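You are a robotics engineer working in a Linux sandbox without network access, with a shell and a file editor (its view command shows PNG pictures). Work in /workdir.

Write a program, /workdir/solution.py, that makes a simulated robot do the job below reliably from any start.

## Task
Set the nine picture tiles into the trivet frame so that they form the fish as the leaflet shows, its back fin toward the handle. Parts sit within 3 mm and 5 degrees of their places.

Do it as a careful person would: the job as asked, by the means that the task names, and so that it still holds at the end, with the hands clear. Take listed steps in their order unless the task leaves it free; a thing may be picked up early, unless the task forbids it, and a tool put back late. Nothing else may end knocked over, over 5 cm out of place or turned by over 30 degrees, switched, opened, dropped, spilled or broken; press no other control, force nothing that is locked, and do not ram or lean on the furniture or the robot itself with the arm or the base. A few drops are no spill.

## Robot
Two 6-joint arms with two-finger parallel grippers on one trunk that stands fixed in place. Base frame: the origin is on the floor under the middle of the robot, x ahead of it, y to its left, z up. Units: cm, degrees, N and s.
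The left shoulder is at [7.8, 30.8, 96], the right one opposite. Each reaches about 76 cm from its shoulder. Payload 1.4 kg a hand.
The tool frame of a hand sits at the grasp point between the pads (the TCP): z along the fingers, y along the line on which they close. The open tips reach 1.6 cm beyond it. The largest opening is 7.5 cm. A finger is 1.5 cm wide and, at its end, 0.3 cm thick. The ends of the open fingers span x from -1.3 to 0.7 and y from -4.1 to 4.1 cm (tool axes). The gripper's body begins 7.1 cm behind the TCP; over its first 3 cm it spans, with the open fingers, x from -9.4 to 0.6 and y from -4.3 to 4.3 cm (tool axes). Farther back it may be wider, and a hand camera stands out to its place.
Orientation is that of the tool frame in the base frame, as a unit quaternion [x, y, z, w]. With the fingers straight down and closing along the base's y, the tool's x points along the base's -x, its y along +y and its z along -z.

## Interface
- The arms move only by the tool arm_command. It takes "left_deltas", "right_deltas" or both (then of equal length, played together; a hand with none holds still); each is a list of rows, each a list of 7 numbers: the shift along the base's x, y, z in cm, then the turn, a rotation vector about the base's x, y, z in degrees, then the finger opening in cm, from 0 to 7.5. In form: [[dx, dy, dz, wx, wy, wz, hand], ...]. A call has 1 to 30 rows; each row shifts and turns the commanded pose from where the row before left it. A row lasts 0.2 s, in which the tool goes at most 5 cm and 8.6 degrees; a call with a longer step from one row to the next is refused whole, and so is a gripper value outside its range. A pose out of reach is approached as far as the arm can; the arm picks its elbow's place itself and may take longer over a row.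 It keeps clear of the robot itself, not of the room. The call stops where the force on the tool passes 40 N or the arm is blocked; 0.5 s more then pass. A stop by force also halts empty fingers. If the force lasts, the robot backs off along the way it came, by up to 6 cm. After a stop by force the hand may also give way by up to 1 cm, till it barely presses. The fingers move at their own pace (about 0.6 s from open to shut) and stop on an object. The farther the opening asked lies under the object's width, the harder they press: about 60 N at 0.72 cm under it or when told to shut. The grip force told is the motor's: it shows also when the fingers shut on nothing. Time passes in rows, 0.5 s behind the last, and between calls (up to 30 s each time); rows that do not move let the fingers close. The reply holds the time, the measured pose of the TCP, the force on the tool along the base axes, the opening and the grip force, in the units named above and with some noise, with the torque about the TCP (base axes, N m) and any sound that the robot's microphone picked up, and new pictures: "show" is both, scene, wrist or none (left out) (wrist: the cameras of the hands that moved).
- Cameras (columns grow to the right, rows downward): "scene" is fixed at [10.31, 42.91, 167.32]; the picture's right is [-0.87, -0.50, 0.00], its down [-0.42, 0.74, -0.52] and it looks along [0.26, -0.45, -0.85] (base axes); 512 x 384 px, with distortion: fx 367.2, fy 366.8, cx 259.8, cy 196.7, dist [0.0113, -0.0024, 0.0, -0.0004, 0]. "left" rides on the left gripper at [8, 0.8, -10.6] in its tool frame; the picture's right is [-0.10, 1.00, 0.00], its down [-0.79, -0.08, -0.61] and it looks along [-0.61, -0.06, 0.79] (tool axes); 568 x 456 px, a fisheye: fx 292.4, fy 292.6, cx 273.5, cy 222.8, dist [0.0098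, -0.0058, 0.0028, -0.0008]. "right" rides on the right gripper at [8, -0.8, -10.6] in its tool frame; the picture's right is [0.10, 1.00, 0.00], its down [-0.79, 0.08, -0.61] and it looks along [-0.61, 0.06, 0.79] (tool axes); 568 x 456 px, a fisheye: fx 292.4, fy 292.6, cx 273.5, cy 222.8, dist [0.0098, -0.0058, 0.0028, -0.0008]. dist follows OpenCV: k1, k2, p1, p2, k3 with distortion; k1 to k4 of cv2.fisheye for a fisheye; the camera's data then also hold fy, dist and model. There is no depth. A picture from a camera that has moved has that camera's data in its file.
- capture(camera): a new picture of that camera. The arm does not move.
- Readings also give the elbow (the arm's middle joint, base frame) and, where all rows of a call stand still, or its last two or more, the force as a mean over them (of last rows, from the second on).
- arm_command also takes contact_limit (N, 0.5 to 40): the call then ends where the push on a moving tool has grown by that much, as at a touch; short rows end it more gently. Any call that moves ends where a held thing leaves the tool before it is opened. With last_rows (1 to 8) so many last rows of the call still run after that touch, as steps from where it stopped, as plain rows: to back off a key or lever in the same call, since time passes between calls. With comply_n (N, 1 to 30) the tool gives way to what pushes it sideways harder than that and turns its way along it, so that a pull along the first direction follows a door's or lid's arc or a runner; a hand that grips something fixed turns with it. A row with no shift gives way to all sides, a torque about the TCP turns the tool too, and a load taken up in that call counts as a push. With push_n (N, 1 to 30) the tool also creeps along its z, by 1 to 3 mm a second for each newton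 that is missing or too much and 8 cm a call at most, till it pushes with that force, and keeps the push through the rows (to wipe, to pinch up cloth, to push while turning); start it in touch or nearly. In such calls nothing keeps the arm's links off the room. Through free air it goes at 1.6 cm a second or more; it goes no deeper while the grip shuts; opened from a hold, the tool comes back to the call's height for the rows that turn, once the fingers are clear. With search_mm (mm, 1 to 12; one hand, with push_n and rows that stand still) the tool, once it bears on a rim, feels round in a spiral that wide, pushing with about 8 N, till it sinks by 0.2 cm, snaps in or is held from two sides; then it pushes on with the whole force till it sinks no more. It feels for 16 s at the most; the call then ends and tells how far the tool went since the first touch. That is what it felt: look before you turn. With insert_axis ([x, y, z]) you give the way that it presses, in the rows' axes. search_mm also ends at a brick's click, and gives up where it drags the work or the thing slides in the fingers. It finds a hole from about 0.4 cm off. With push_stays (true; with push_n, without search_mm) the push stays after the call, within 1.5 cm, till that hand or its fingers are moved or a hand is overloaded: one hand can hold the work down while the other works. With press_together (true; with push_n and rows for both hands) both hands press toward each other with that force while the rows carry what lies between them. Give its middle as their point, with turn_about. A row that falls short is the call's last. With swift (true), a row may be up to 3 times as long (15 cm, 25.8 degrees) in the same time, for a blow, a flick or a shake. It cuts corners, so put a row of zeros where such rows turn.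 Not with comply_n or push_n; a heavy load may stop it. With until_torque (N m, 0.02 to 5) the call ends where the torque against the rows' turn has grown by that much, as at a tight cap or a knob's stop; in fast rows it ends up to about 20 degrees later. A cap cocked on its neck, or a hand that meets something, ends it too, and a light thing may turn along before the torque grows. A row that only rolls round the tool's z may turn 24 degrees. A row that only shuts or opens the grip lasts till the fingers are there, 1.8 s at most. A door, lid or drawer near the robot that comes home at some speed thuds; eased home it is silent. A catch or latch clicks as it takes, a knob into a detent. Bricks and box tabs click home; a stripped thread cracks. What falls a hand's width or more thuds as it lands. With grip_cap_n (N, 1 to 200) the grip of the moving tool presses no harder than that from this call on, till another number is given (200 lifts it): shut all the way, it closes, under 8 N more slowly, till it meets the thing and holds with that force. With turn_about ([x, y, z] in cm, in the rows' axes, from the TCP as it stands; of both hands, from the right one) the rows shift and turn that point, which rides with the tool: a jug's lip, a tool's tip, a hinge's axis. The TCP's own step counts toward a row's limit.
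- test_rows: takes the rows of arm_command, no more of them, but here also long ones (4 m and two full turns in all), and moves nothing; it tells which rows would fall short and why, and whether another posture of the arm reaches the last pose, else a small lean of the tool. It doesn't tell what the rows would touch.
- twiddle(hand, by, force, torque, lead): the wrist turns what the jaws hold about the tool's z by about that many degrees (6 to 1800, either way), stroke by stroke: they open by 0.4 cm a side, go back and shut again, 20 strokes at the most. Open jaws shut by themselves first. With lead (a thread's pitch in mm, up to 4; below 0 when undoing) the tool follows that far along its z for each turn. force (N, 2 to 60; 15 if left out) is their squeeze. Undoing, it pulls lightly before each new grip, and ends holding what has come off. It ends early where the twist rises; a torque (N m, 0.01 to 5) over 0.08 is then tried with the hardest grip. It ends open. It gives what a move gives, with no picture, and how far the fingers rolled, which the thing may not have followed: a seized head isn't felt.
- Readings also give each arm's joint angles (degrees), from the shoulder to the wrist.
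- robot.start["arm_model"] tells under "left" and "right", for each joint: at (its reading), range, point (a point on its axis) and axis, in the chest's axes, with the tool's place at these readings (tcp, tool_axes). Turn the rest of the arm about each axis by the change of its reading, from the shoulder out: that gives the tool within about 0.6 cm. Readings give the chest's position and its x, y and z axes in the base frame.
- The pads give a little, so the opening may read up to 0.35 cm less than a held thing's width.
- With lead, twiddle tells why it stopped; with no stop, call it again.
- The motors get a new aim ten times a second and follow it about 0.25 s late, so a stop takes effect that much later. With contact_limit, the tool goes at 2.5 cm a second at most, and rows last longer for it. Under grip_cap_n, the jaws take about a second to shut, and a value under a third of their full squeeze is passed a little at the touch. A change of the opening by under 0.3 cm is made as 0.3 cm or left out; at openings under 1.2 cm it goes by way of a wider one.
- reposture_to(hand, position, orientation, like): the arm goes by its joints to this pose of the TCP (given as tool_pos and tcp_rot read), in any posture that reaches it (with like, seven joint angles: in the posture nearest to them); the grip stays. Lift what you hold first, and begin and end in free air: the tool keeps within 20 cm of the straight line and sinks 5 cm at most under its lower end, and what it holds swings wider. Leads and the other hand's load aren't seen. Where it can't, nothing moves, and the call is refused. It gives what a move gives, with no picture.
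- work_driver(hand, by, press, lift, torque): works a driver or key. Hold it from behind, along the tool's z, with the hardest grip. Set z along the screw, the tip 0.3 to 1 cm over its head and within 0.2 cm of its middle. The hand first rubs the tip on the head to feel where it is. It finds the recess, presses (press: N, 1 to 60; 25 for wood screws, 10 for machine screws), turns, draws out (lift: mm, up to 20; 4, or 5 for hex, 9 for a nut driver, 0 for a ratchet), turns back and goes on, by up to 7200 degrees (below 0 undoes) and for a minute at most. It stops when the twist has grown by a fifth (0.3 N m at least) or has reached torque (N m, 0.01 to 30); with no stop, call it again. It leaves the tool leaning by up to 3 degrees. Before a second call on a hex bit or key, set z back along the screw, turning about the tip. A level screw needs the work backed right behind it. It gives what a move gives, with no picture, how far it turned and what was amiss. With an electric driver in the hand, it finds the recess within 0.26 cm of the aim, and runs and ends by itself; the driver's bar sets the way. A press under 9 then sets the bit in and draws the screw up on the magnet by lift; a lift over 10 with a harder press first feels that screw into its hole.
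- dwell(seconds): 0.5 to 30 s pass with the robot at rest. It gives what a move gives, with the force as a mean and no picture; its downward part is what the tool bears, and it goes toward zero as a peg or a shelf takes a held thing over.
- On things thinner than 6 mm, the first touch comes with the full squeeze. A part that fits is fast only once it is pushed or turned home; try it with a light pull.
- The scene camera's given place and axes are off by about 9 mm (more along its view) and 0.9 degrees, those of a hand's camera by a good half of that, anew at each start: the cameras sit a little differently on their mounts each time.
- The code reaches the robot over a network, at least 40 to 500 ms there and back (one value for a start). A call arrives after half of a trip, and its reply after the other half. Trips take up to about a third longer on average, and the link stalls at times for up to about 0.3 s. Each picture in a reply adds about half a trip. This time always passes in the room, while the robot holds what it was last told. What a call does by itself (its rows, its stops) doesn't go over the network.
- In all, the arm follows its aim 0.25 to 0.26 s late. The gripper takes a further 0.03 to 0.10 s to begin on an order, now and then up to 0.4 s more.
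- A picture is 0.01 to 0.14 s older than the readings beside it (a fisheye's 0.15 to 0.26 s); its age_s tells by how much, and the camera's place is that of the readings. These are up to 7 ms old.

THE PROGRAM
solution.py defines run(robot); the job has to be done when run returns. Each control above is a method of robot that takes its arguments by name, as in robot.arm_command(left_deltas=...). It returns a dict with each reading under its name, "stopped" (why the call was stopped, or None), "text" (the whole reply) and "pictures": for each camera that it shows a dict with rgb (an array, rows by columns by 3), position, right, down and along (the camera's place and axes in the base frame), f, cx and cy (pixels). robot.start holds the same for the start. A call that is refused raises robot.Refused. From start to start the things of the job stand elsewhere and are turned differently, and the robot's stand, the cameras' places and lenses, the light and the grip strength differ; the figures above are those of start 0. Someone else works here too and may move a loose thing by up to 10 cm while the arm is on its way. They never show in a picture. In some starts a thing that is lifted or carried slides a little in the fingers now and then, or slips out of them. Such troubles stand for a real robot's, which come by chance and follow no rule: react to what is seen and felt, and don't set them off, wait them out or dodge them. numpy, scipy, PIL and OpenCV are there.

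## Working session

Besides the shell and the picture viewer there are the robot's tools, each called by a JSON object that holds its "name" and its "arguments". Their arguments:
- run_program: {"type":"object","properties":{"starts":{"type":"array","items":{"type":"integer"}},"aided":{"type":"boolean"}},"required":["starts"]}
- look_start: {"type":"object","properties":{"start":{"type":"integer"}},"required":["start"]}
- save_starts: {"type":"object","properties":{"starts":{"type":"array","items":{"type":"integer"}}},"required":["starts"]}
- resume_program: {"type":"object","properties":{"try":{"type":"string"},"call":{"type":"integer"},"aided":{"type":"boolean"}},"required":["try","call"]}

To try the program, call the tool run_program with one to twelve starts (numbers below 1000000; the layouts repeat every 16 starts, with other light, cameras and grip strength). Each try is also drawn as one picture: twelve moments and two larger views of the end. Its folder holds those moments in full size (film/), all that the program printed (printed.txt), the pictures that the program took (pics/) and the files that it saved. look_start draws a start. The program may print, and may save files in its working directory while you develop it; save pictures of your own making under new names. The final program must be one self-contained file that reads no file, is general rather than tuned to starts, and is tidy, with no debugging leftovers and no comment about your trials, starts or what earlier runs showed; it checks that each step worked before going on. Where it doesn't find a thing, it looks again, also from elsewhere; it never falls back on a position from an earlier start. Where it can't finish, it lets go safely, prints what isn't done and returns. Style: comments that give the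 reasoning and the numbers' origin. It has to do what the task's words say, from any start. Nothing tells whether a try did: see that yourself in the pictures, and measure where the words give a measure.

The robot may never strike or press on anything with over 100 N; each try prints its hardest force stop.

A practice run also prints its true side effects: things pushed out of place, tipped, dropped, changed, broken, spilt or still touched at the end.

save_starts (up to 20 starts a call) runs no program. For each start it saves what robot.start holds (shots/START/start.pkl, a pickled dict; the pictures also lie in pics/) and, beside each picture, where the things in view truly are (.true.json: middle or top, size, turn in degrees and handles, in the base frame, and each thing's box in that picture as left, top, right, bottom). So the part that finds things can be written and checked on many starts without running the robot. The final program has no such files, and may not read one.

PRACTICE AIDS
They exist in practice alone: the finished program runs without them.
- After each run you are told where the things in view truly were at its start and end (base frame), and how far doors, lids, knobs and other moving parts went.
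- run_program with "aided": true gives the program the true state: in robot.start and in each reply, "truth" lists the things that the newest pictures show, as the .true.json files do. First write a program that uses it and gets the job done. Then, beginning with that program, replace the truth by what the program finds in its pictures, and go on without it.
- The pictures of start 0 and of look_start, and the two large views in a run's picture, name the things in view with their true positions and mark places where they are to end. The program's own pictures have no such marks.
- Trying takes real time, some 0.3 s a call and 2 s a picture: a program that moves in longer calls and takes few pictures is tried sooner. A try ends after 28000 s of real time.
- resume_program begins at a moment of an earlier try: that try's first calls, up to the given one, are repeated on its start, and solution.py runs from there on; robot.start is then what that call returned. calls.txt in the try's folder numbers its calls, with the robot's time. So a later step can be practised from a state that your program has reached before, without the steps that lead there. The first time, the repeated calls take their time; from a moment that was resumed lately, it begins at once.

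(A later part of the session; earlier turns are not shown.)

```bash
cd /workdir; ls; cat kin.py; cat geo.py; cat exp_base.py
```

```text
an1.py
an2.py
an3.py
an4.py
an5.py
an6.py
exp1.py
exp_base.py
geo.py
kin.py
montage.py
pics
runs
shots
solution.py
start0
v
import numpy as np
from scipy.spatial.transform import Rotation as Rot
SIDE={'left':1,'right':-1}
LOW=np.array([-148,-88,2,-88,2,-118.]); HIGH=np.array([173,118,175,88,178,118.])
def tool_rot(yaw,lean=0.0):
    return (Rot.from_euler('z',yaw,degrees=True)*Rot.from_euler('y',180-lean,degrees=True)).as_matrix()
def ik(hand,p,R):
    s=SIDE[hand]
    w=np.asarray(p)-R@np.array([4.35,0,16.7])-np.array([6,30*s,96.])
    az=np.arctan2(w[1],w[0]); c,sn=np.cos(az),np.sin(az)
    Rl=np.array([[c,sn,0],[-sn,c,0],[0,0,1]])@R
    z=Rl[:,2]
    side=np.arcsin(z[1]); pitch=np.arctan2(z[0],-z[2])
    r=np.hypot(w[0],w[1])-2.0-7.37*np.sin(pitch); h=w[2]+7.37*np.cos(pitch)
    d=np.hypot(r,h); L1,L2=26.4,25.23
    if d>L1+L2-1e-6: return None,L1+L2-d
    q2=np.pi/2-np.arctan2(h,r)-np.arccos((L1*L1+d*d-L2*L2)/(2*L1*d))
    q3=np.pi-np.arccos((L1*L1+L2*L2-d*d)/(2*L1*L2))+np.radians(13.76)
    q4=np.pi-pitch-q2-q3
    fwd=np.array([np.cos(pitch),0,np.sin(pitch)]); lat=np.cross(fwd,z)
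    roll=np.arctan2(-Rl[:,0]@lat,-Rl[:,0]@fwd)
    return np.degrees([-s*az,q2,q3,q4,np.pi/2+side,roll]),L1+L2-d
def fk(hand,q):
    s=SIDE[hand]; q=np.radians(q); az=-s*q[0]; pitch=np.pi-q[1]-q[2]-q[3]; side=q[4]-np.pi/2
    e=q[1]+q[2]-np.radians(13.76)
    r=2+26.4*np.sin(q[1])+25.23*np.sin(e)+7.37*np.sin(pitch); h=26.4*np.cos(q[1])+25.23*np.cos(e)-7.37*np.cos(pitch)
    z=np.array([np.sin(pitch)*np.cos(side),np.sin(side),-np.cos(pitch)*np.cos(side)])
    fwd=np.array([np.cos(pitch),0,np.sin(pitch)]); lat=np.cross(fwd,z)
    x=-(np.cos(q[5])*fwd+np.sin(q[5])*lat)
    Z=Rot.from_euler('z',az).as_matrix(); R=Z@np.column_stack([x,np.cross(z,x),z])
    return np.array([6,30*s,96.])+Z@np.array([r,0,h])+R@np.array([4.35,0,16.7]),R
def margin(hand,p,R):
    q,slack=ik(hand,p,R)
    if q is None: return -99+slack
    return min((q-LOW).min(),(HIGH-q).min(),slack*5)
if __name__=='__main__':
    import pickle
    for r in pickle.load(open('runs/003_start1/log.pkl','rb'))[::2]:
        for h in SIDE:
            print(h,ik(h,r[h+'_tool_pos'],Rot.from_quat(r[h+'_tcp_rot']).as_matrix())[0].round(1),r[h+'_joint angles'])
    print('max reach radius vs (yaw rel. to radial, lean) at z=77.5 / 82 / 87')
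    for lean in (0,5,10,15,20,25,30,40):
        row=[]
        for yaw in (0,30,45,60,90,110):
            o=[]
            for z in (77.5,82,87):
                rr=[r for r in np.arange(30,80,.25) if margin('left',[6+r,30,z],tool_rot(yaw,lean))>2]
                o.append(max(rr) if rr else 0)
            row.append('%d: %.0f/%.0f/%.0f'%(yaw,*o))
        print(lean,'  '.join(row))
import numpy as np, cv2
from scipy.spatial.transform import Rotation as Rot
def pose(R=np.eye(3),p=(0,0,0)):
    T=np.eye(4); T[:3,:3]=R; T[:3,3]=p; return T
def flat(x,y,z,yaw):
    return pose(Rot.from_euler('z',yaw,degrees=True).as_matrix(),(x,y,z))
def apply(T,P): return np.asarray(P)@T[:3,:3].T+T[:3,3]
inv=np.linalg.inv
def twist(v): return pose(Rot.from_rotvec(v[3:]).as_matrix(),v[:3])
class View:
    def __init__(s,pic):
        s.rgb=pic['rgb'].astype(np.float32)
        R=Rot.from_matrix(np.column_stack([pic['right'],pic['down'],pic['along']])).as_matrix()
        s.T=pose(R,pic['position']); s.f=np.array([pic['f'],pic['fy']]); s.c=np.array([pic['cx'],pic['cy']])
        s.k=np.array(pic['dist']); s.fish=pic['model']=='fisheye'
    def project(s,P):
        r=np.hypot(P[...,0],P[...,1])+1e-9
        if s.fish:
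            t=np.arctan2(r,P[...,2]); t2=t*t
            d=t*(1+t2*(s.k[0]+t2*(s.k[1]+t2*(s.k[2]+t2*s.k[3]))))
        else:
            t=r/np.maximum(P[...,2],1e-3); d=t*(1+t*t*(s.k[0]+t*t*s.k[1]))
        return P[...,:2]*(d/r)[...,None]*s.f+s.c
    def rays(s,uv):
        m=(np.asarray(uv,float)-s.c)/s.f; d=np.linalg.norm(m,axis=-1)+1e-12; t=d.copy()
        for _ in range(6):
            t2=t*t; t=d/(1+t2*(s.k[0]+t2*(s.k[1]+t2*(s.k[2]+t2*s.k[3]))))
        return np.concatenate([m*(np.sin(t)/d)[...,None],np.cos(t)[...,None]],-1)
    def sample(s,uv,img=None,mode=cv2.INTER_LINEAR):
        from scipy.ndimage import map_coordinates as mc
        img=s.rgb if img is None else img
        return np.stack([mc(img[...,c],[uv[...,1],uv[...,0]],order=1 if mode==cv2.INTER_LINEAR else 3) for c in range(3)],-1)
    def rectify(s,T,half,z,ppc,mode=cv2.INTER_LINEAR):
        n=int(round(2*half*ppc)); a=half-(np.arange(n)+.5)/ppc
        X,Y=np.meshgrid(a,a,indexing='ij')
        return s.sample(s.project(apply(T,np.stack([X,Y,np.full_like(X,z)],-1))),mode=mode)
import pickle
class Rig:
    def __init__(s,robot):
        s.robot=robot; st=robot.start; s.log=[]; s.last=st
        s.cmd={h:(np.array(st[h+'_tool_pos']),Rot.from_quat(st[h+'_tcp_rot'])) for h in SIDE}
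        s.truth={t['name'].split()[0]:t for t in st.get('truth',[])}
    def go(s,h,p,R,op=7.5,show='wrist',hold=2,tag='',step=3,**kw):
        R=Rot.from_matrix(R); p=np.array(p,float)
        p0,R0=s.cmd[h]
        d=p-p0; w=(R*R0.inv()).as_rotvec(degrees=True)
        n=int(max(np.linalg.norm(d)/step,np.linalg.norm(w)/8))+1
        for i in range(1,n+1):
            if margin(h,p0+d*i/n,(Rot.from_rotvec(w*i/n,degrees=True)*R0).as_matrix())<1:
                print('skip',h,p,tag); return None
        rows=[[*(d/n),*(w/n),op]]*n+[[0]*6+[op]]*hold
        r=s.robot.arm_command(**{h+'_deltas':[list(map(float,x)) for x in rows]},show=show,**kw)
        s.cmd[h]=(p,R)
        for t in r.get('truth',[]): s.truth[t['name'].split()[0]]=t
        e=np.array(r[h+'_tool_pos'])-p
        if r['stopped'] or np.linalg.norm(e)>1.5:
            print('OFF',h,p,e.round(2),r['stopped'],tag)
        r=dict(r); r['cmd']=(p,R.as_matrix()); r['hand']=h; r['tag']=tag
        s.log.append(r); s.last=r
        return r
    def save(s): pickle.dump(s.log,open('log.pkl','wb'))
```

```bash
cd /workdir; cat an3.py; cat exp1.py; ls runs runs/008_start0 runs/008_start0/pics; cat shots/0/pics/*left*.true.json | head -60
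```

```text
import pickle
from geo import *
from scipy.optimize import least_squares
from scipy.ndimage import gaussian_filter1d as g1
np.set_printoptions(suppress=True,linewidth=200,precision=3)
L=pickle.load(open('runs/004_start1/log.pkl','rb')); L3=pickle.load(open('runs/003_start1/log.pkl','rb'))
V=[View(L[i]['pictures'][L[i]['hand']]) for i in (2,3,23,24,25,26,27,28)]+[View(L3[i]['pictures']['left']) for i in (1,2,3,4,5,11,12,13,15)]
F=flat(41,-3,75,0)
def wood(c): return (c[...,0]-c[...,2])/(c.sum(-1)+30)
def feats(T,G):
    pitch,zf,hw,hr,zt,zb=G
    cam=inv(T)[:3,3]; out=[]
    t=np.arange(-8.4,8.41,.4)
    for k in range(4):
        R=flat(0,0,0,90*k); c=apply(inv(R),cam)
        tt=t[abs(t)>3] if k==0 else t
        P=np.stack([tt*0+9.05,tt,tt*0+(zb if c[0]>9.05 else zt)],1)
        out.append((apply(R,P),np.tile(R[:3,1],(len(P),1)),np.tile(R[:3,0],(len(P),1)),np.zeros(len(P))))
        tt=t[(abs(abs(t)-2.6)>.7)&(abs(t)<6.8)]
        for sg in (-1,1):
            cand=np.array([[pitch/2+sg*hw,zf],[pitch/2,zf+hr]])
            ang=(cand[:,0]-c[0])/(c[2]-cand[:,1])
            x,z=cand[np.argmax(ang*sg)]
            P=np.stack([tt*0+x,tt,tt*0+z],1)
            out.append((apply(R,P),np.tile(R[:3,1],(len(P),1)),np.tile(-sg*R[:3,0],(len(P),1)),np.ones(len(P))))
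    return [np.concatenate(a) for a in zip(*out)]
def measure(v,T,G,rng):
    P,D,N,K=feats(T,G)
    uv=v.project(apply(T,P)); t=v.project(apply(T,P+.01*D))-uv; t/=np.linalg.norm(t,axis=1)[:,None]
    n=np.stack([-t[:,1],t[:,0]],1); n*=np.sign(((v.project(apply(T,P+.01*N))-uv)*n).sum(1))[:,None]
    s=np.arange(-rng-2,rng+2.01,.25)
    c=np.mean([v.sample(uv[:,None]+s[None,:,None]*n[:,None]+o*t[:,None]) for o in(-2,-1,0,1,2)],0)
    f=c[...,2]
    d=g1(f,2.5,axis=1,order=1); d[:,:8]=0; d[:,-8:]=0
    i=d.argmax(1); a=np.arange(len(i)); i=np.clip(i,1,len(s)-2)
    off=s[i]+.25*.5*(d[a,i-1]-d[a,i+1])/(d[a,i-1]-2*d[a,i]+d[a,i+1]-1e-9)
    ok=(d[a,i]>1.5)&(c[a,np.maximum(i-8,0),0]>1.25*c[a,np.maximum(i-8,0),2])&(c[a,np.maximum(i-8,0),0]>70)&(abs(off)<rng-.3)
    return uv+off[:,None]*n,n,ok,K
G=np.array([5.3,.7,.15,.2,1.7,0]); Ts=[]
for v in V:
    T=inv(v.T)@F
    w=(wood(v.rectify(T,15,1.5,4))>.2).astype(np.float32)
    ring=np.zeros((88,88),np.float32)-1; ring[8:80,8:80]=1; ring[14:74,14:74]=0
    r=cv2.matchTemplate(w-.5,ring,cv2.TM_CCORR); i,j=np.unravel_index(r.argmax(),r.shape)
    T=T@flat(-(i-16)/4,-(j-16)/4,0,0)
    for rng in (14,10,7,5,3,3):
        m,n,ok,K=measure(v,T,G,rng); P=feats(T,G)[0]
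        x=least_squares(lambda x:np.r_[((v.project(apply(T@twist(x),P))-m)*n).sum(1)[ok],x[3:]*10],np.zeros(6),loss='cauchy',f_scale=rng/4).x
        T=T@twist(x)
    Ts.append(T)
for it in range(3):
    M=[measure(v,T,G,2.5) for v,T in zip(V,Ts)]
    def res(x):
        g=np.r_[x[:4],1.7,x[4]]
        return np.concatenate([((v.project(apply(T@twist(x[5+6*i:11+6*i]),feats(T,g)[0]))-m)*n).sum(1)[ok] for i,(v,T,(m,n,ok,K)) in enumerate(zip(V,Ts,M))])
    from scipy.sparse import lil_matrix
    S=lil_matrix((sum(m[2].sum() for m in M),5+6*len(V))); S[:,:5]=1; a=0
    for i,m in enumerate(M): S[a:a+m[2].sum(),5+6*i:11+6*i]=1; a+=m[2].sum()
    r=least_squares(res,np.r_[G[:4],G[5],np.zeros(6*len(V))],loss='cauchy',f_scale=.4,jac_sparsity=S,x_scale='jac',max_nfev=40)
    G=np.r_[r.x[:4],1.7,r.x[4]]; Ts=[T@twist(r.x[5+6*i:11+6*i]) for i,T in enumerate(Ts)]
    print(G,np.median(abs(r.fun)),len(r.fun))
for v,T in zip(V,Ts):
    E=F@inv(T)@inv(v.T)
    print('cam err pos',(F@inv(T))[:3,3]-v.T[:3,3],'rot',Rot.from_matrix(E[:3,:3]).as_rotvec(degrees=True))
pickle.dump((V,Ts),open('v/fr.pkl','wb'))
ims=[np.nanmedian([np.where((a:=v.rectify(T,13.5,z,30)).max(-1,keepdims=True)>75,a,np.nan) for v,T in zip(V,Ts)],0) for z in (1.7,G[1])]
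cv2.imwrite('v/a.png',np.nan_to_num(np.hstack(ims))[:,:,::-1].astype(np.uint8))
for im in ims:
    p=np.nanmean(im[380:430],0).sum(-1); d=g1(p,1.5,order=1); from scipy.signal import find_peaks
    print([(round(13.5-(k+.5)/30,2),round(d[k])) for k in find_peaks(abs(d),height=3)[0]])
def run(robot):
    g=Rig(robot)
    for x,y,z,yaw,lean in ((27,27,98,0,0),(39,26,98,0,25),(38,14,97,-22,32)):
        rows={}; n=0; mv={}
        for h,s in SIDE.items():
            p0,R0=g.cmd[h]; p=np.array([x,y*s,z],float); R=Rot.from_matrix(tool_rot(yaw*s,lean))
            mv[h]=np.r_[p-p0,(R*R0.inv()).as_rotvec(degrees=True)]; g.cmd[h]=(p,R)
            n=max(n,int(max(np.linalg.norm(mv[h][:3])/4,np.linalg.norm(mv[h][3:])/8))+1)
        r=robot.arm_command(**{h+'_deltas':[[*map(float,mv[h]/n),7.5]]*n+[[0]*6+[7.5]]*2 for h in SIDE},show='both' if lean==0 else 'wrist')
        for h in SIDE:
            if np.linalg.norm(np.array(r[h+'_tool_pos'])-g.cmd[h][0])>1: print('off',h,r[h+'_tool_pos'],r['text'][-300:])
        g.log.append(r)
    g.save()
runs:
002_start1
003_start1
004_start1
005_start1
006_start1
007_start5
008_start0
008_start1
008_start2
008_start3
008_start4
008_start5
008_start6
008_start7
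009_start10
009_start11
009_start12
009_start13
009_start14
009_start15
009_start8
009_start9

runs/008_start0:
calls.txt
film
film.png
log.pkl
pics
printed.txt
solution.py

runs/008_start0/pics:
000_left.json
000_left.png
000_right.json
000_right.png
000_scene.json
000_scene.png
001_left.json
001_left.png
001_right.json
001_right.png
001_scene.json
001_scene.png
002_left.json
002_left.png
002_right.json
002_right.png
003_left.json
003_left.png
003_right.json
003_right.png
{"time_s": 0.0, "things": [{"name": "teal picture tile", "centre": [56.1, -22.5, 75.7], "size": [4.8, 4.8, 1.5], "yaw": -172.0, "tilt": 0, "foot_top_z": [75.0, 76.5], "box": [35, 259, 58, 281]}, {"name": "yellow picture tile", "centre": [54.9, 6.4, 75.7], "size": [4.8, 4.8, 1.5], "yaw": -72.0, "tilt": 0, "foot_top_z": [75.0, 76.5], "box": [112, 250, 142, 278]}, {"name": "blue picture tile", "centre": [68.8, 10.1, 75.7], "size": [4.8, 4.8, 1.5], "yaw": -88.0, "tilt": 0, "foot_top_z": [75.0, 76.5]}, {"name": "pink picture tile", "centre": [41.9, -28.4, 75.7], "size": [4.8, 4.8, 1.5], "yaw": 59.0, "tilt": 0, "foot_top_z": [75.0, 76.5], "box": [-6, 215, 14, 239]}, {"name": "orange picture tile", "centre": [53.8, 17.8, 75.7], "size": [4.8, 4.8, 1.5], "yaw": 157.0, "tilt": 0, "foot_top_z": [75.0, 76.5]}, {"name": "green picture tile", "centre": [54.8, -41.8, 75.7], "size": [4.8, 4.8, 1.5], "yaw": -77.0, "tilt": 0, "foot_top_z": [75.0, 76.5], "box": [0, 256, 19, 276]}, {"name": "purple picture tile", "centre": [32.4, -20.7, 75.7], "size": [4.8, 4.8, 1.5], "yaw": 77.0, "tilt": 0, "foot_top_z": [75.0, 76.5], "box": [-15, 175, 10, 203]}, {"name": "red picture tile", "centre": [51.0, 30.2, 75.7], "size": [4.8, 4.8, 1.5], "yaw": -61.0, "tilt": 0, "foot_top_z": [75.0, 76.5], "box": [215, 223, 258, 258]}, {"name": "grey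 picture tile", "centre": [45.3, -37.8, 75.7], "size": [4.8, 4.8, 1.5], "yaw": 55.0, "tilt": 0, "foot_top_z": [75.0, 76.5], "box": [-13, 229, 5, 251]}, {"name": "mould yoke", "centre": [41.5, 47.0, 77.3], "size": [1.6, 10.3, 4.7], "yaw": 0.0, "tilt": 0, "foot_top_z": [75.0, 79.7], "box": [303, 164, 388, 203]}, {"name": "mould yoke", "centre": [48.0, 47.0, 77.3], "size": [1.6, 10.3, 4.7], "yaw": 0.0, "tilt": 0, "foot_top_z": [75.0, 79.7], "box": [309, 211, 362, 241]}, {"name": "clamp bar", "centre": [34.0, 65.0, 75.8], "size": [19.0, 3.8, 1.6], "yaw": -90.0, "tilt": 0, "foot_top_z": [75.0, 76.6], "box": [397, 80, 533, 155]}, {"name": "plaster mould half", "centre": [57.1, 47.0, 80.2], "size": [10.4, 4.7, 10.5], "yaw": 90.0, "tilt": 0, "foot_top_z": [75.0, 85.5], "box": [311, 244, 374, 318]}]}
```

```bash
cd /workdir; export OMP_NUM_THREADS=1 OPENBLAS_NUM_THREADS=1; cat > m2.py <<'E'
import sys,cv2,numpy as np,glob
d=sys.argv[1]
rows=[np.hstack([cv2.imread(f'{d}/pics/00{i}_{h}.png') for i in (1,2,3)]) for h in ('left','right')]
cv2.imwrite('v/a.png',np.vstack(rows))
E
python m2.py runs/008_start0; cp v/a.png v/b.png; python m2.py runs/009_start8; cat an4.py | head -50; cat an5.py | head -70
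```

```text
import pickle,json
from geo import *
from scipy.optimize import least_squares
from scipy.ndimage import gaussian_filter1d as g1
np.set_printoptions(suppress=True,linewidth=200,precision=2)
L=pickle.load(open('runs/004_start1/log.pkl','rb'))
TR={}
for c in('scene','left','right'):
    for t in json.load(open(f'shots/1/pics/000_{c}.true.json'))['things']: TR[t['name'].split()[0]]=t
names='teal yellow blue pink orange green purple red grey'.split()
t=np.arange(-2.1,2.11,.15)
P=np.concatenate([apply(flat(0,0,0,90*k),np.stack([t*0+2.4,t,t*0],1)) for k in range(4)])
N=np.concatenate([np.tile(flat(0,0,0,90*k)[:3,0],(len(t),1)) for k in range(4)]); D=np.cross([0,0,1],N)
out={};fits={}
for nm in names:
    ims=[]
    for li,r in enumerate(L):
        if r['tag']!=nm: continue
        v=View(r['pictures'][r['hand']]); tr=TR[nm]
        T=inv(v.T)@flat(*tr['centre'][:2],76.5,tr['yaw']+90)
        im=v.rectify(T,5.4,0,10); col=np.median(im[44:64,44:64].reshape(-1,3),0)
        col={'yellow':[200,170,40],'green':[130,175,85],'red':[200,70,55],'pink':[245,180,170]}.get(nm,col)
        ch=lambda c:c/(np.sum(c,-1,keepdims=True)+1)
        m=(np.linalg.norm(ch(im)-ch(np.array(col)),axis=-1)<(.018 if nm in('grey','pink') else .05)).astype(np.float32)
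        k=np.zeros((60,60),np.float32)-.5;k[6:54,6:54]=1
        rr=cv2.matchTemplate(m,k,cv2.TM_CCORR); i,j=np.unravel_index(rr.argmax(),rr.shape)
        T=T@flat(-(i-24)/10,-(j-24)/10,0,0)
        T0=T
        for rng in (9,7,5,4,3,2,2):
            uv=v.project(apply(T,P)); tt=v.project(apply(T,P+.01*D))-uv; tt/=np.linalg.norm(tt,axis=1)[:,None]
            n=np.stack([-tt[:,1],tt[:,0]],1); n*=np.sign(((v.project(apply(T,P+.01*N))-uv)*n).sum(1))[:,None]
            s=np.arange(-rng-2,rng+2.01,.25)
            c=np.mean([v.sample(uv[:,None]+s[None,:,None]*n[:,None]+o*tt[:,None]) for o in(-1,0,1)],0)
            col=np.median(v.sample(v.project(apply(T,P*.85))),0)
            f=np.linalg.norm(c-col,axis=-1)
            d=g1(f,2.5,axis=1,order=1)*(1 if rng<3 else np.exp(-np.roll(f,8,1)/25)); d[:,:8]=0; d[:,-8:]=0
            i=np.clip(d.argmax(1),1,len(s)-2); a=np.arange(len(i))
            off=s[i]+.25*.5*(d[a,i-1]-d[a,i+1])/(d[a,i-1]-2*d[a,i]+d[a,i+1]-1e-9)
            ok=f[a,np.maximum(i-10,0)]<30; mm=uv+off[:,None]*n
            o=least_squares(lambda x:np.r_[((v.project(apply(T@twist(x),P))-mm)*n).sum(1)[ok],Rot.from_matrix((inv(T0)@T@twist(x))[:3,:3]).as_rotvec()*rng*10],np.zeros(6),loss='soft_l1' if rng>4 else 'cauchy',f_scale=rng/5)
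            T=T@twist(o.x)
        W=v.T@T
        print(nm,W[:3,3],Rot.from_matrix(W[:3,:3]).as_euler('xyz',degrees=True),np.median(abs(o.fun)).round(2),ok.sum(),col)
        if ok.sum()>72 and np.median(abs(o.fun))<.26 and abs(Rot.from_matrix(W[:3,:3]).as_euler('xyz',degrees=True)[:2]).max()<5: ims.append(v.rectify(T,2.6,0,80,cv2.INTER_CUBIC)); fits[li]=(nm,T)
    out[nm]=np.mean(ims,0)
pickle.dump((out,fits),open('v/tiles.pkl','wb'))
big=np.clip(np.vstack([np.hstack([out[n] for n in names[i:i+3]]) for i in (0,3,6)])[:,:,::-1],0,255).astype(np.uint8)
cv2.imwrite('v/a.png',big)
import pickle,sys
from geo import *
from scipy.interpolate import CubicSpline
from scipy.optimize import least_squares
names='teal yellow blue pink orange green purple red grey'.split()
out,fits=pickle.load(open('v/tiles.pkl','rb'))
def C(*pts):
    a=np.array(pts,float); k=np.floor(a/416); return k*4.8+(a-k*416-16)/80
# kind, ink, width, points
S=[['poly','fin',.12,C((625,95),(765,177),(742,398),(610,335),(474,297))],
   ['poly','fin',.12,C((540,942),(640,910),(717,858),(740,1118))],
   ['poly','fin',.12,C((968,580),(1177,245),(1110,626),(1181,997),(968,670))],
   ['curve','dark',.24,C((70,626),(130,520),(205,398),(300,333),(440,305),(600,340),(735,432),(850,492),(965,583))],
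   ['curve','dark',.24,C((70,626),(130,730),(205,850),(300,913),(440,942),(600,915),(735,816),(850,757),(965,668))],
   ['curve','dark',.24,C((967,583),(967,668))],
   ['curve','dark',.13,C((305,368),(350,500),(369,626),(350,750),(308,882))],
   ['curve','dark',.13,C((85,657),(190,695))],
   ['oval','fin',.08,np.r_[C((246,105)),[[.56,.56]]]],
   ['oval','fin',.08,np.r_[C((152,200)),[[.41,.41]]]],
   ['oval','fin',.08,np.r_[C((104,305)),[[.3,.3]]]],
   ['oval','fin',.1,np.r_[C((233,561)),[[.62,.62]]]],
   ['oval','dark',0,np.r_[C((230,558)),[[.27,.27]]]],
   ['oval','dark',0,np.r_[C((931,1160)),[[.75,.6]]]],
   ['oval','dark',0,np.r_[C((1061,1170)),[[.75,.6]]]]]
for x,y in((484,528),(484,716),(587,622),(682,541),(682,705)):
    S.append(['curve','white',.2,C((x,y-62),(x+70,y),(x,y+62))])
for x in (0,105):
    S.append(['curve','white',.24,C((105+x,978),(118+x,1020),(71+x,1100),(118+x,1185),(97+x,1231))])
def path(kind,p):
    if kind=='oval':
        a=np.linspace(0,2*np.pi,41); return p[0]+p[1]*np.stack([np.cos(a),np.sin(a)],1)
    if kind=='poly': return np.r_[p,p[:1]]
    t=np.r_[0,np.cumsum(np.linalg.norm(np.diff(p,axis=0),axis=1))]
    return CubicSpline(t,p)(np.linspace(0,t[-1],30 if len(p)>2 else 2))
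PPC=20
g=(np.arange(288)+.5)/PPC; U,Vv=np.meshgrid(g,g)
from scipy.special import erf
def layer(s,sig):
    kind,ink,w,p=s; q=path(kind,p)
    lo=np.maximum(((q.min(0)-.6)*PPC).astype(int),0); hi=((q.max(0)+.6)*PPC).astype(int)
    sl=(slice(lo[1],hi[1]),slice(lo[0],hi[0])); X=np.stack([U[sl],Vv[sl]],-1)
    a,b=q[:-1],q[1:]; d=X[...,None,:]-a; e=b-a
    t=np.clip((d*e).sum(-1)/(e*e).sum(-1),0,1); dist=np.linalg.norm(d-t[...,None]*e,axis=-1).min(-1)
    f=lambda x:.5+.5*erf(x/sig/2**.5)
    stroke=f(w/2-dist)-f(-w/2-dist)
    if kind=='curve': return sl,[(0 if ink=='dark' else 1,stroke)]
    cr=((a[:,1]>X[...,None,1])!=(b[:,1]>X[...,None,1]))&(X[...,None,0]<a[:,0]+e[:,0]*d[...,1]/(e[:,1]+1e-12))
    sd=np.where(cr.sum(-1)%2==1,dist,-dist)
    if ink=='dark': return sl,[(0,f(sd))]
    return sl,[(0,f(sd+w/2)),(1,f(sd-w/2))]
def compose(Ls):
    A=np.zeros((288,288,2))
    for sl,ll in Ls:
        if len(ll)==2:
            A[sl]*=(1-ll[0][1])[...,None]; A[sl+(0,)]+=ll[0][1]-ll[1][1]; A[sl+(1,)]+=ll[1][1]
        else:
            k,m=ll[0]; A[sl]*=(1-m)[...,None]; A[sl+(k,)]+=m
    return A
img=np.vstack([np.hstack([cv2.resize(out[n][16:-16,16:-16].astype(np.float32),(96,96),interpolation=cv2.INTER_AREA) for n in names[i:i+3]]) for i in(0,3,6)])
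Y=img@np.array([.299,.587,.114])
inner=np.zeros((96,96),bool); inner[2:-2,2:-2]=1; M=np.tile(inner,(3,3))
def colours(A):
    B=np.zeros((288,288,3))
    u,v=np.meshgrid(np.linspace(-1,1,96),np.linspace(-1,1,96)); pol=np.stack([u*0+1,u,v,u*u,u*v,v*v],-1)
    for i in range(3):
        for j in range(3):
            sl=(slice(96*i,96*i+96),slice(96*j,96*j+96)); a=A[sl]
            X=np.concatenate([pol*(1-a.sum(-1))[...,None],a],-1)
            c=np.linalg.lstsq(np.r_[X[inner],np.eye(8)[6:]*3],np.r_[Y[sl][inner],50*3,225*3],rcond=None)[0]
            B[sl]=np.stack([pol@c[:6],u*0+c[6],u*0+c[7]],-1)
```

View /workdir/v/b.png

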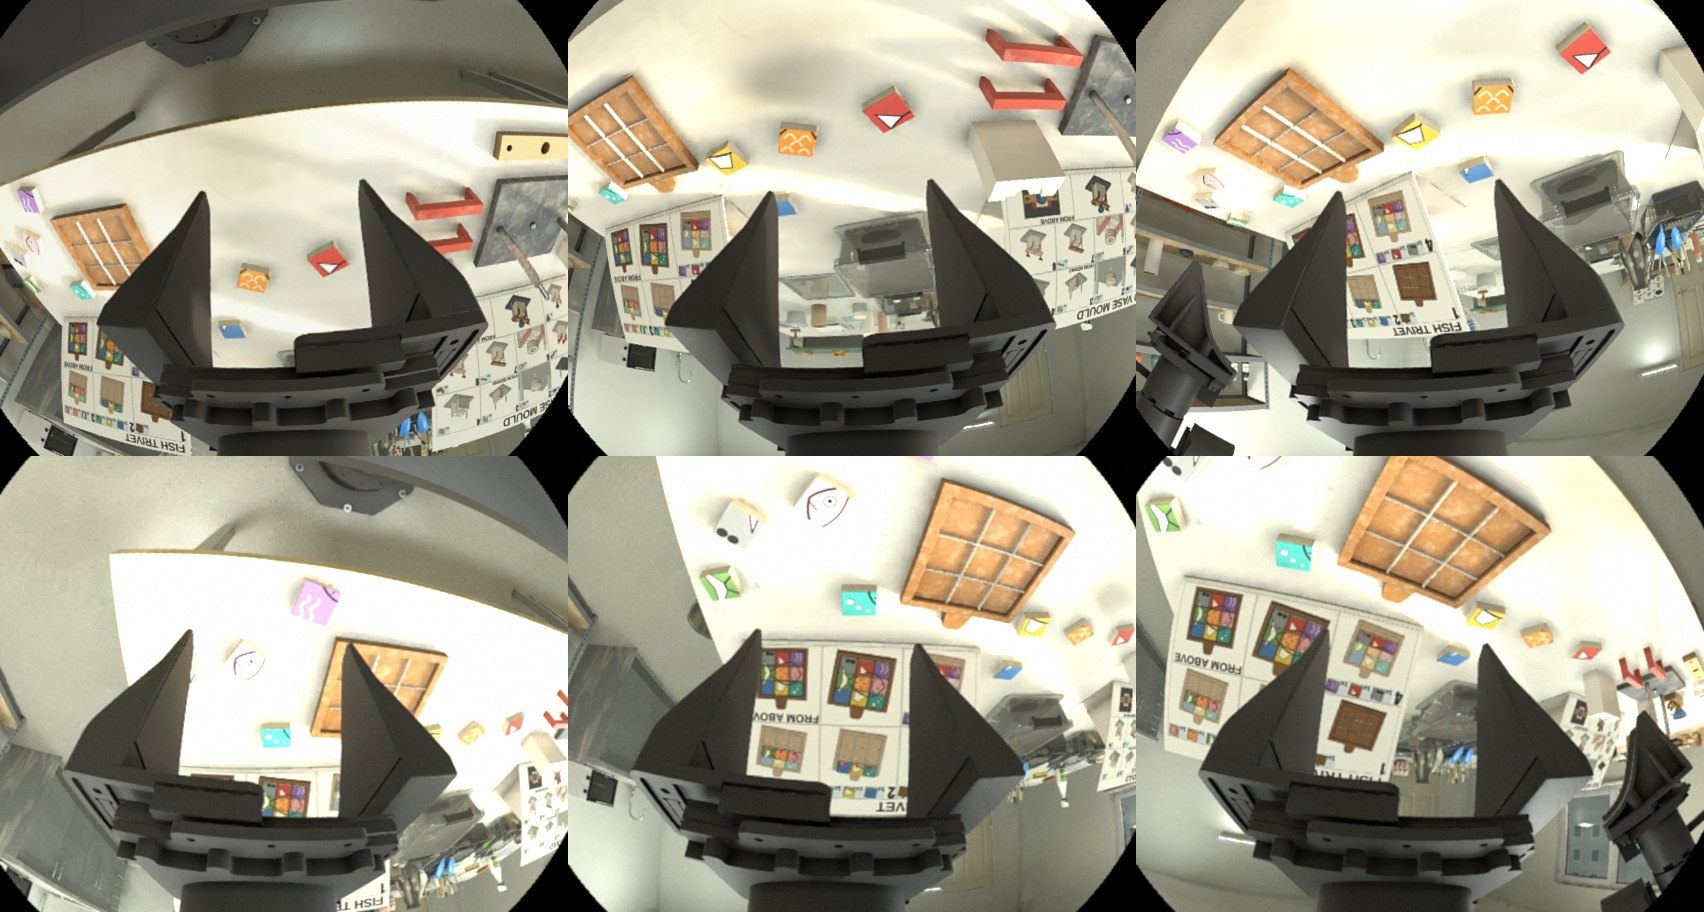

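View /workdir/v/a.png

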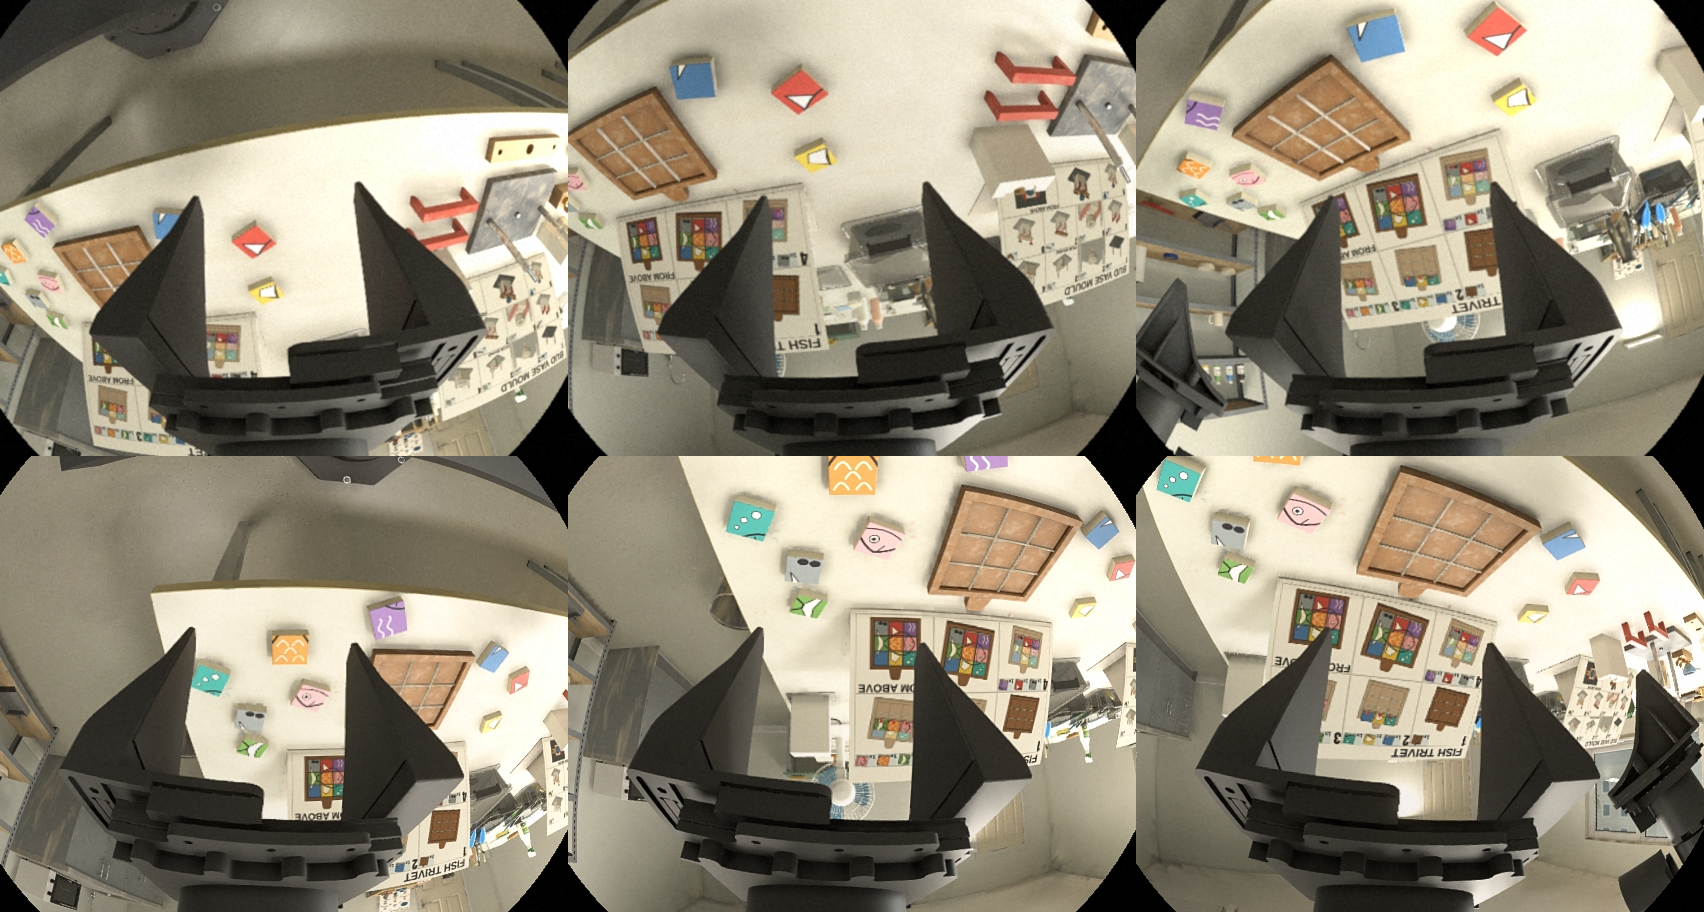

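```bash
cd /workdir; export OMP_NUM_THREADS=1 OPENBLAS_NUM_THREADS=1; cat > m3.py <<'E'
import sys,cv2,numpy as np,glob
def d(s): return f'runs/00{8 if s<8 else 9}_start{s}'
for nm,ss in (('a',range(8)),('b',range(8,16))):
    ims=[]
    for s in ss:
        for h in('left','right'):
            im=cv2.imread(f'{d(s)}/pics/002_{h}.png')[:250].copy(); cv2.putText(im,f'{s}{h[0]}',(270,240),0,.8,(0,0,255),2); ims.append(cv2.resize(im,None,fx=.8,fy=.8,interpolation=cv2.INTER_AREA))
    cv2.imwrite(f'v/{nm}.png',np.vstack([np.hstack(ims[i:i+4]) for i in range(0,16,4)]))
E
python m3.py
```

```text
(no output)
```

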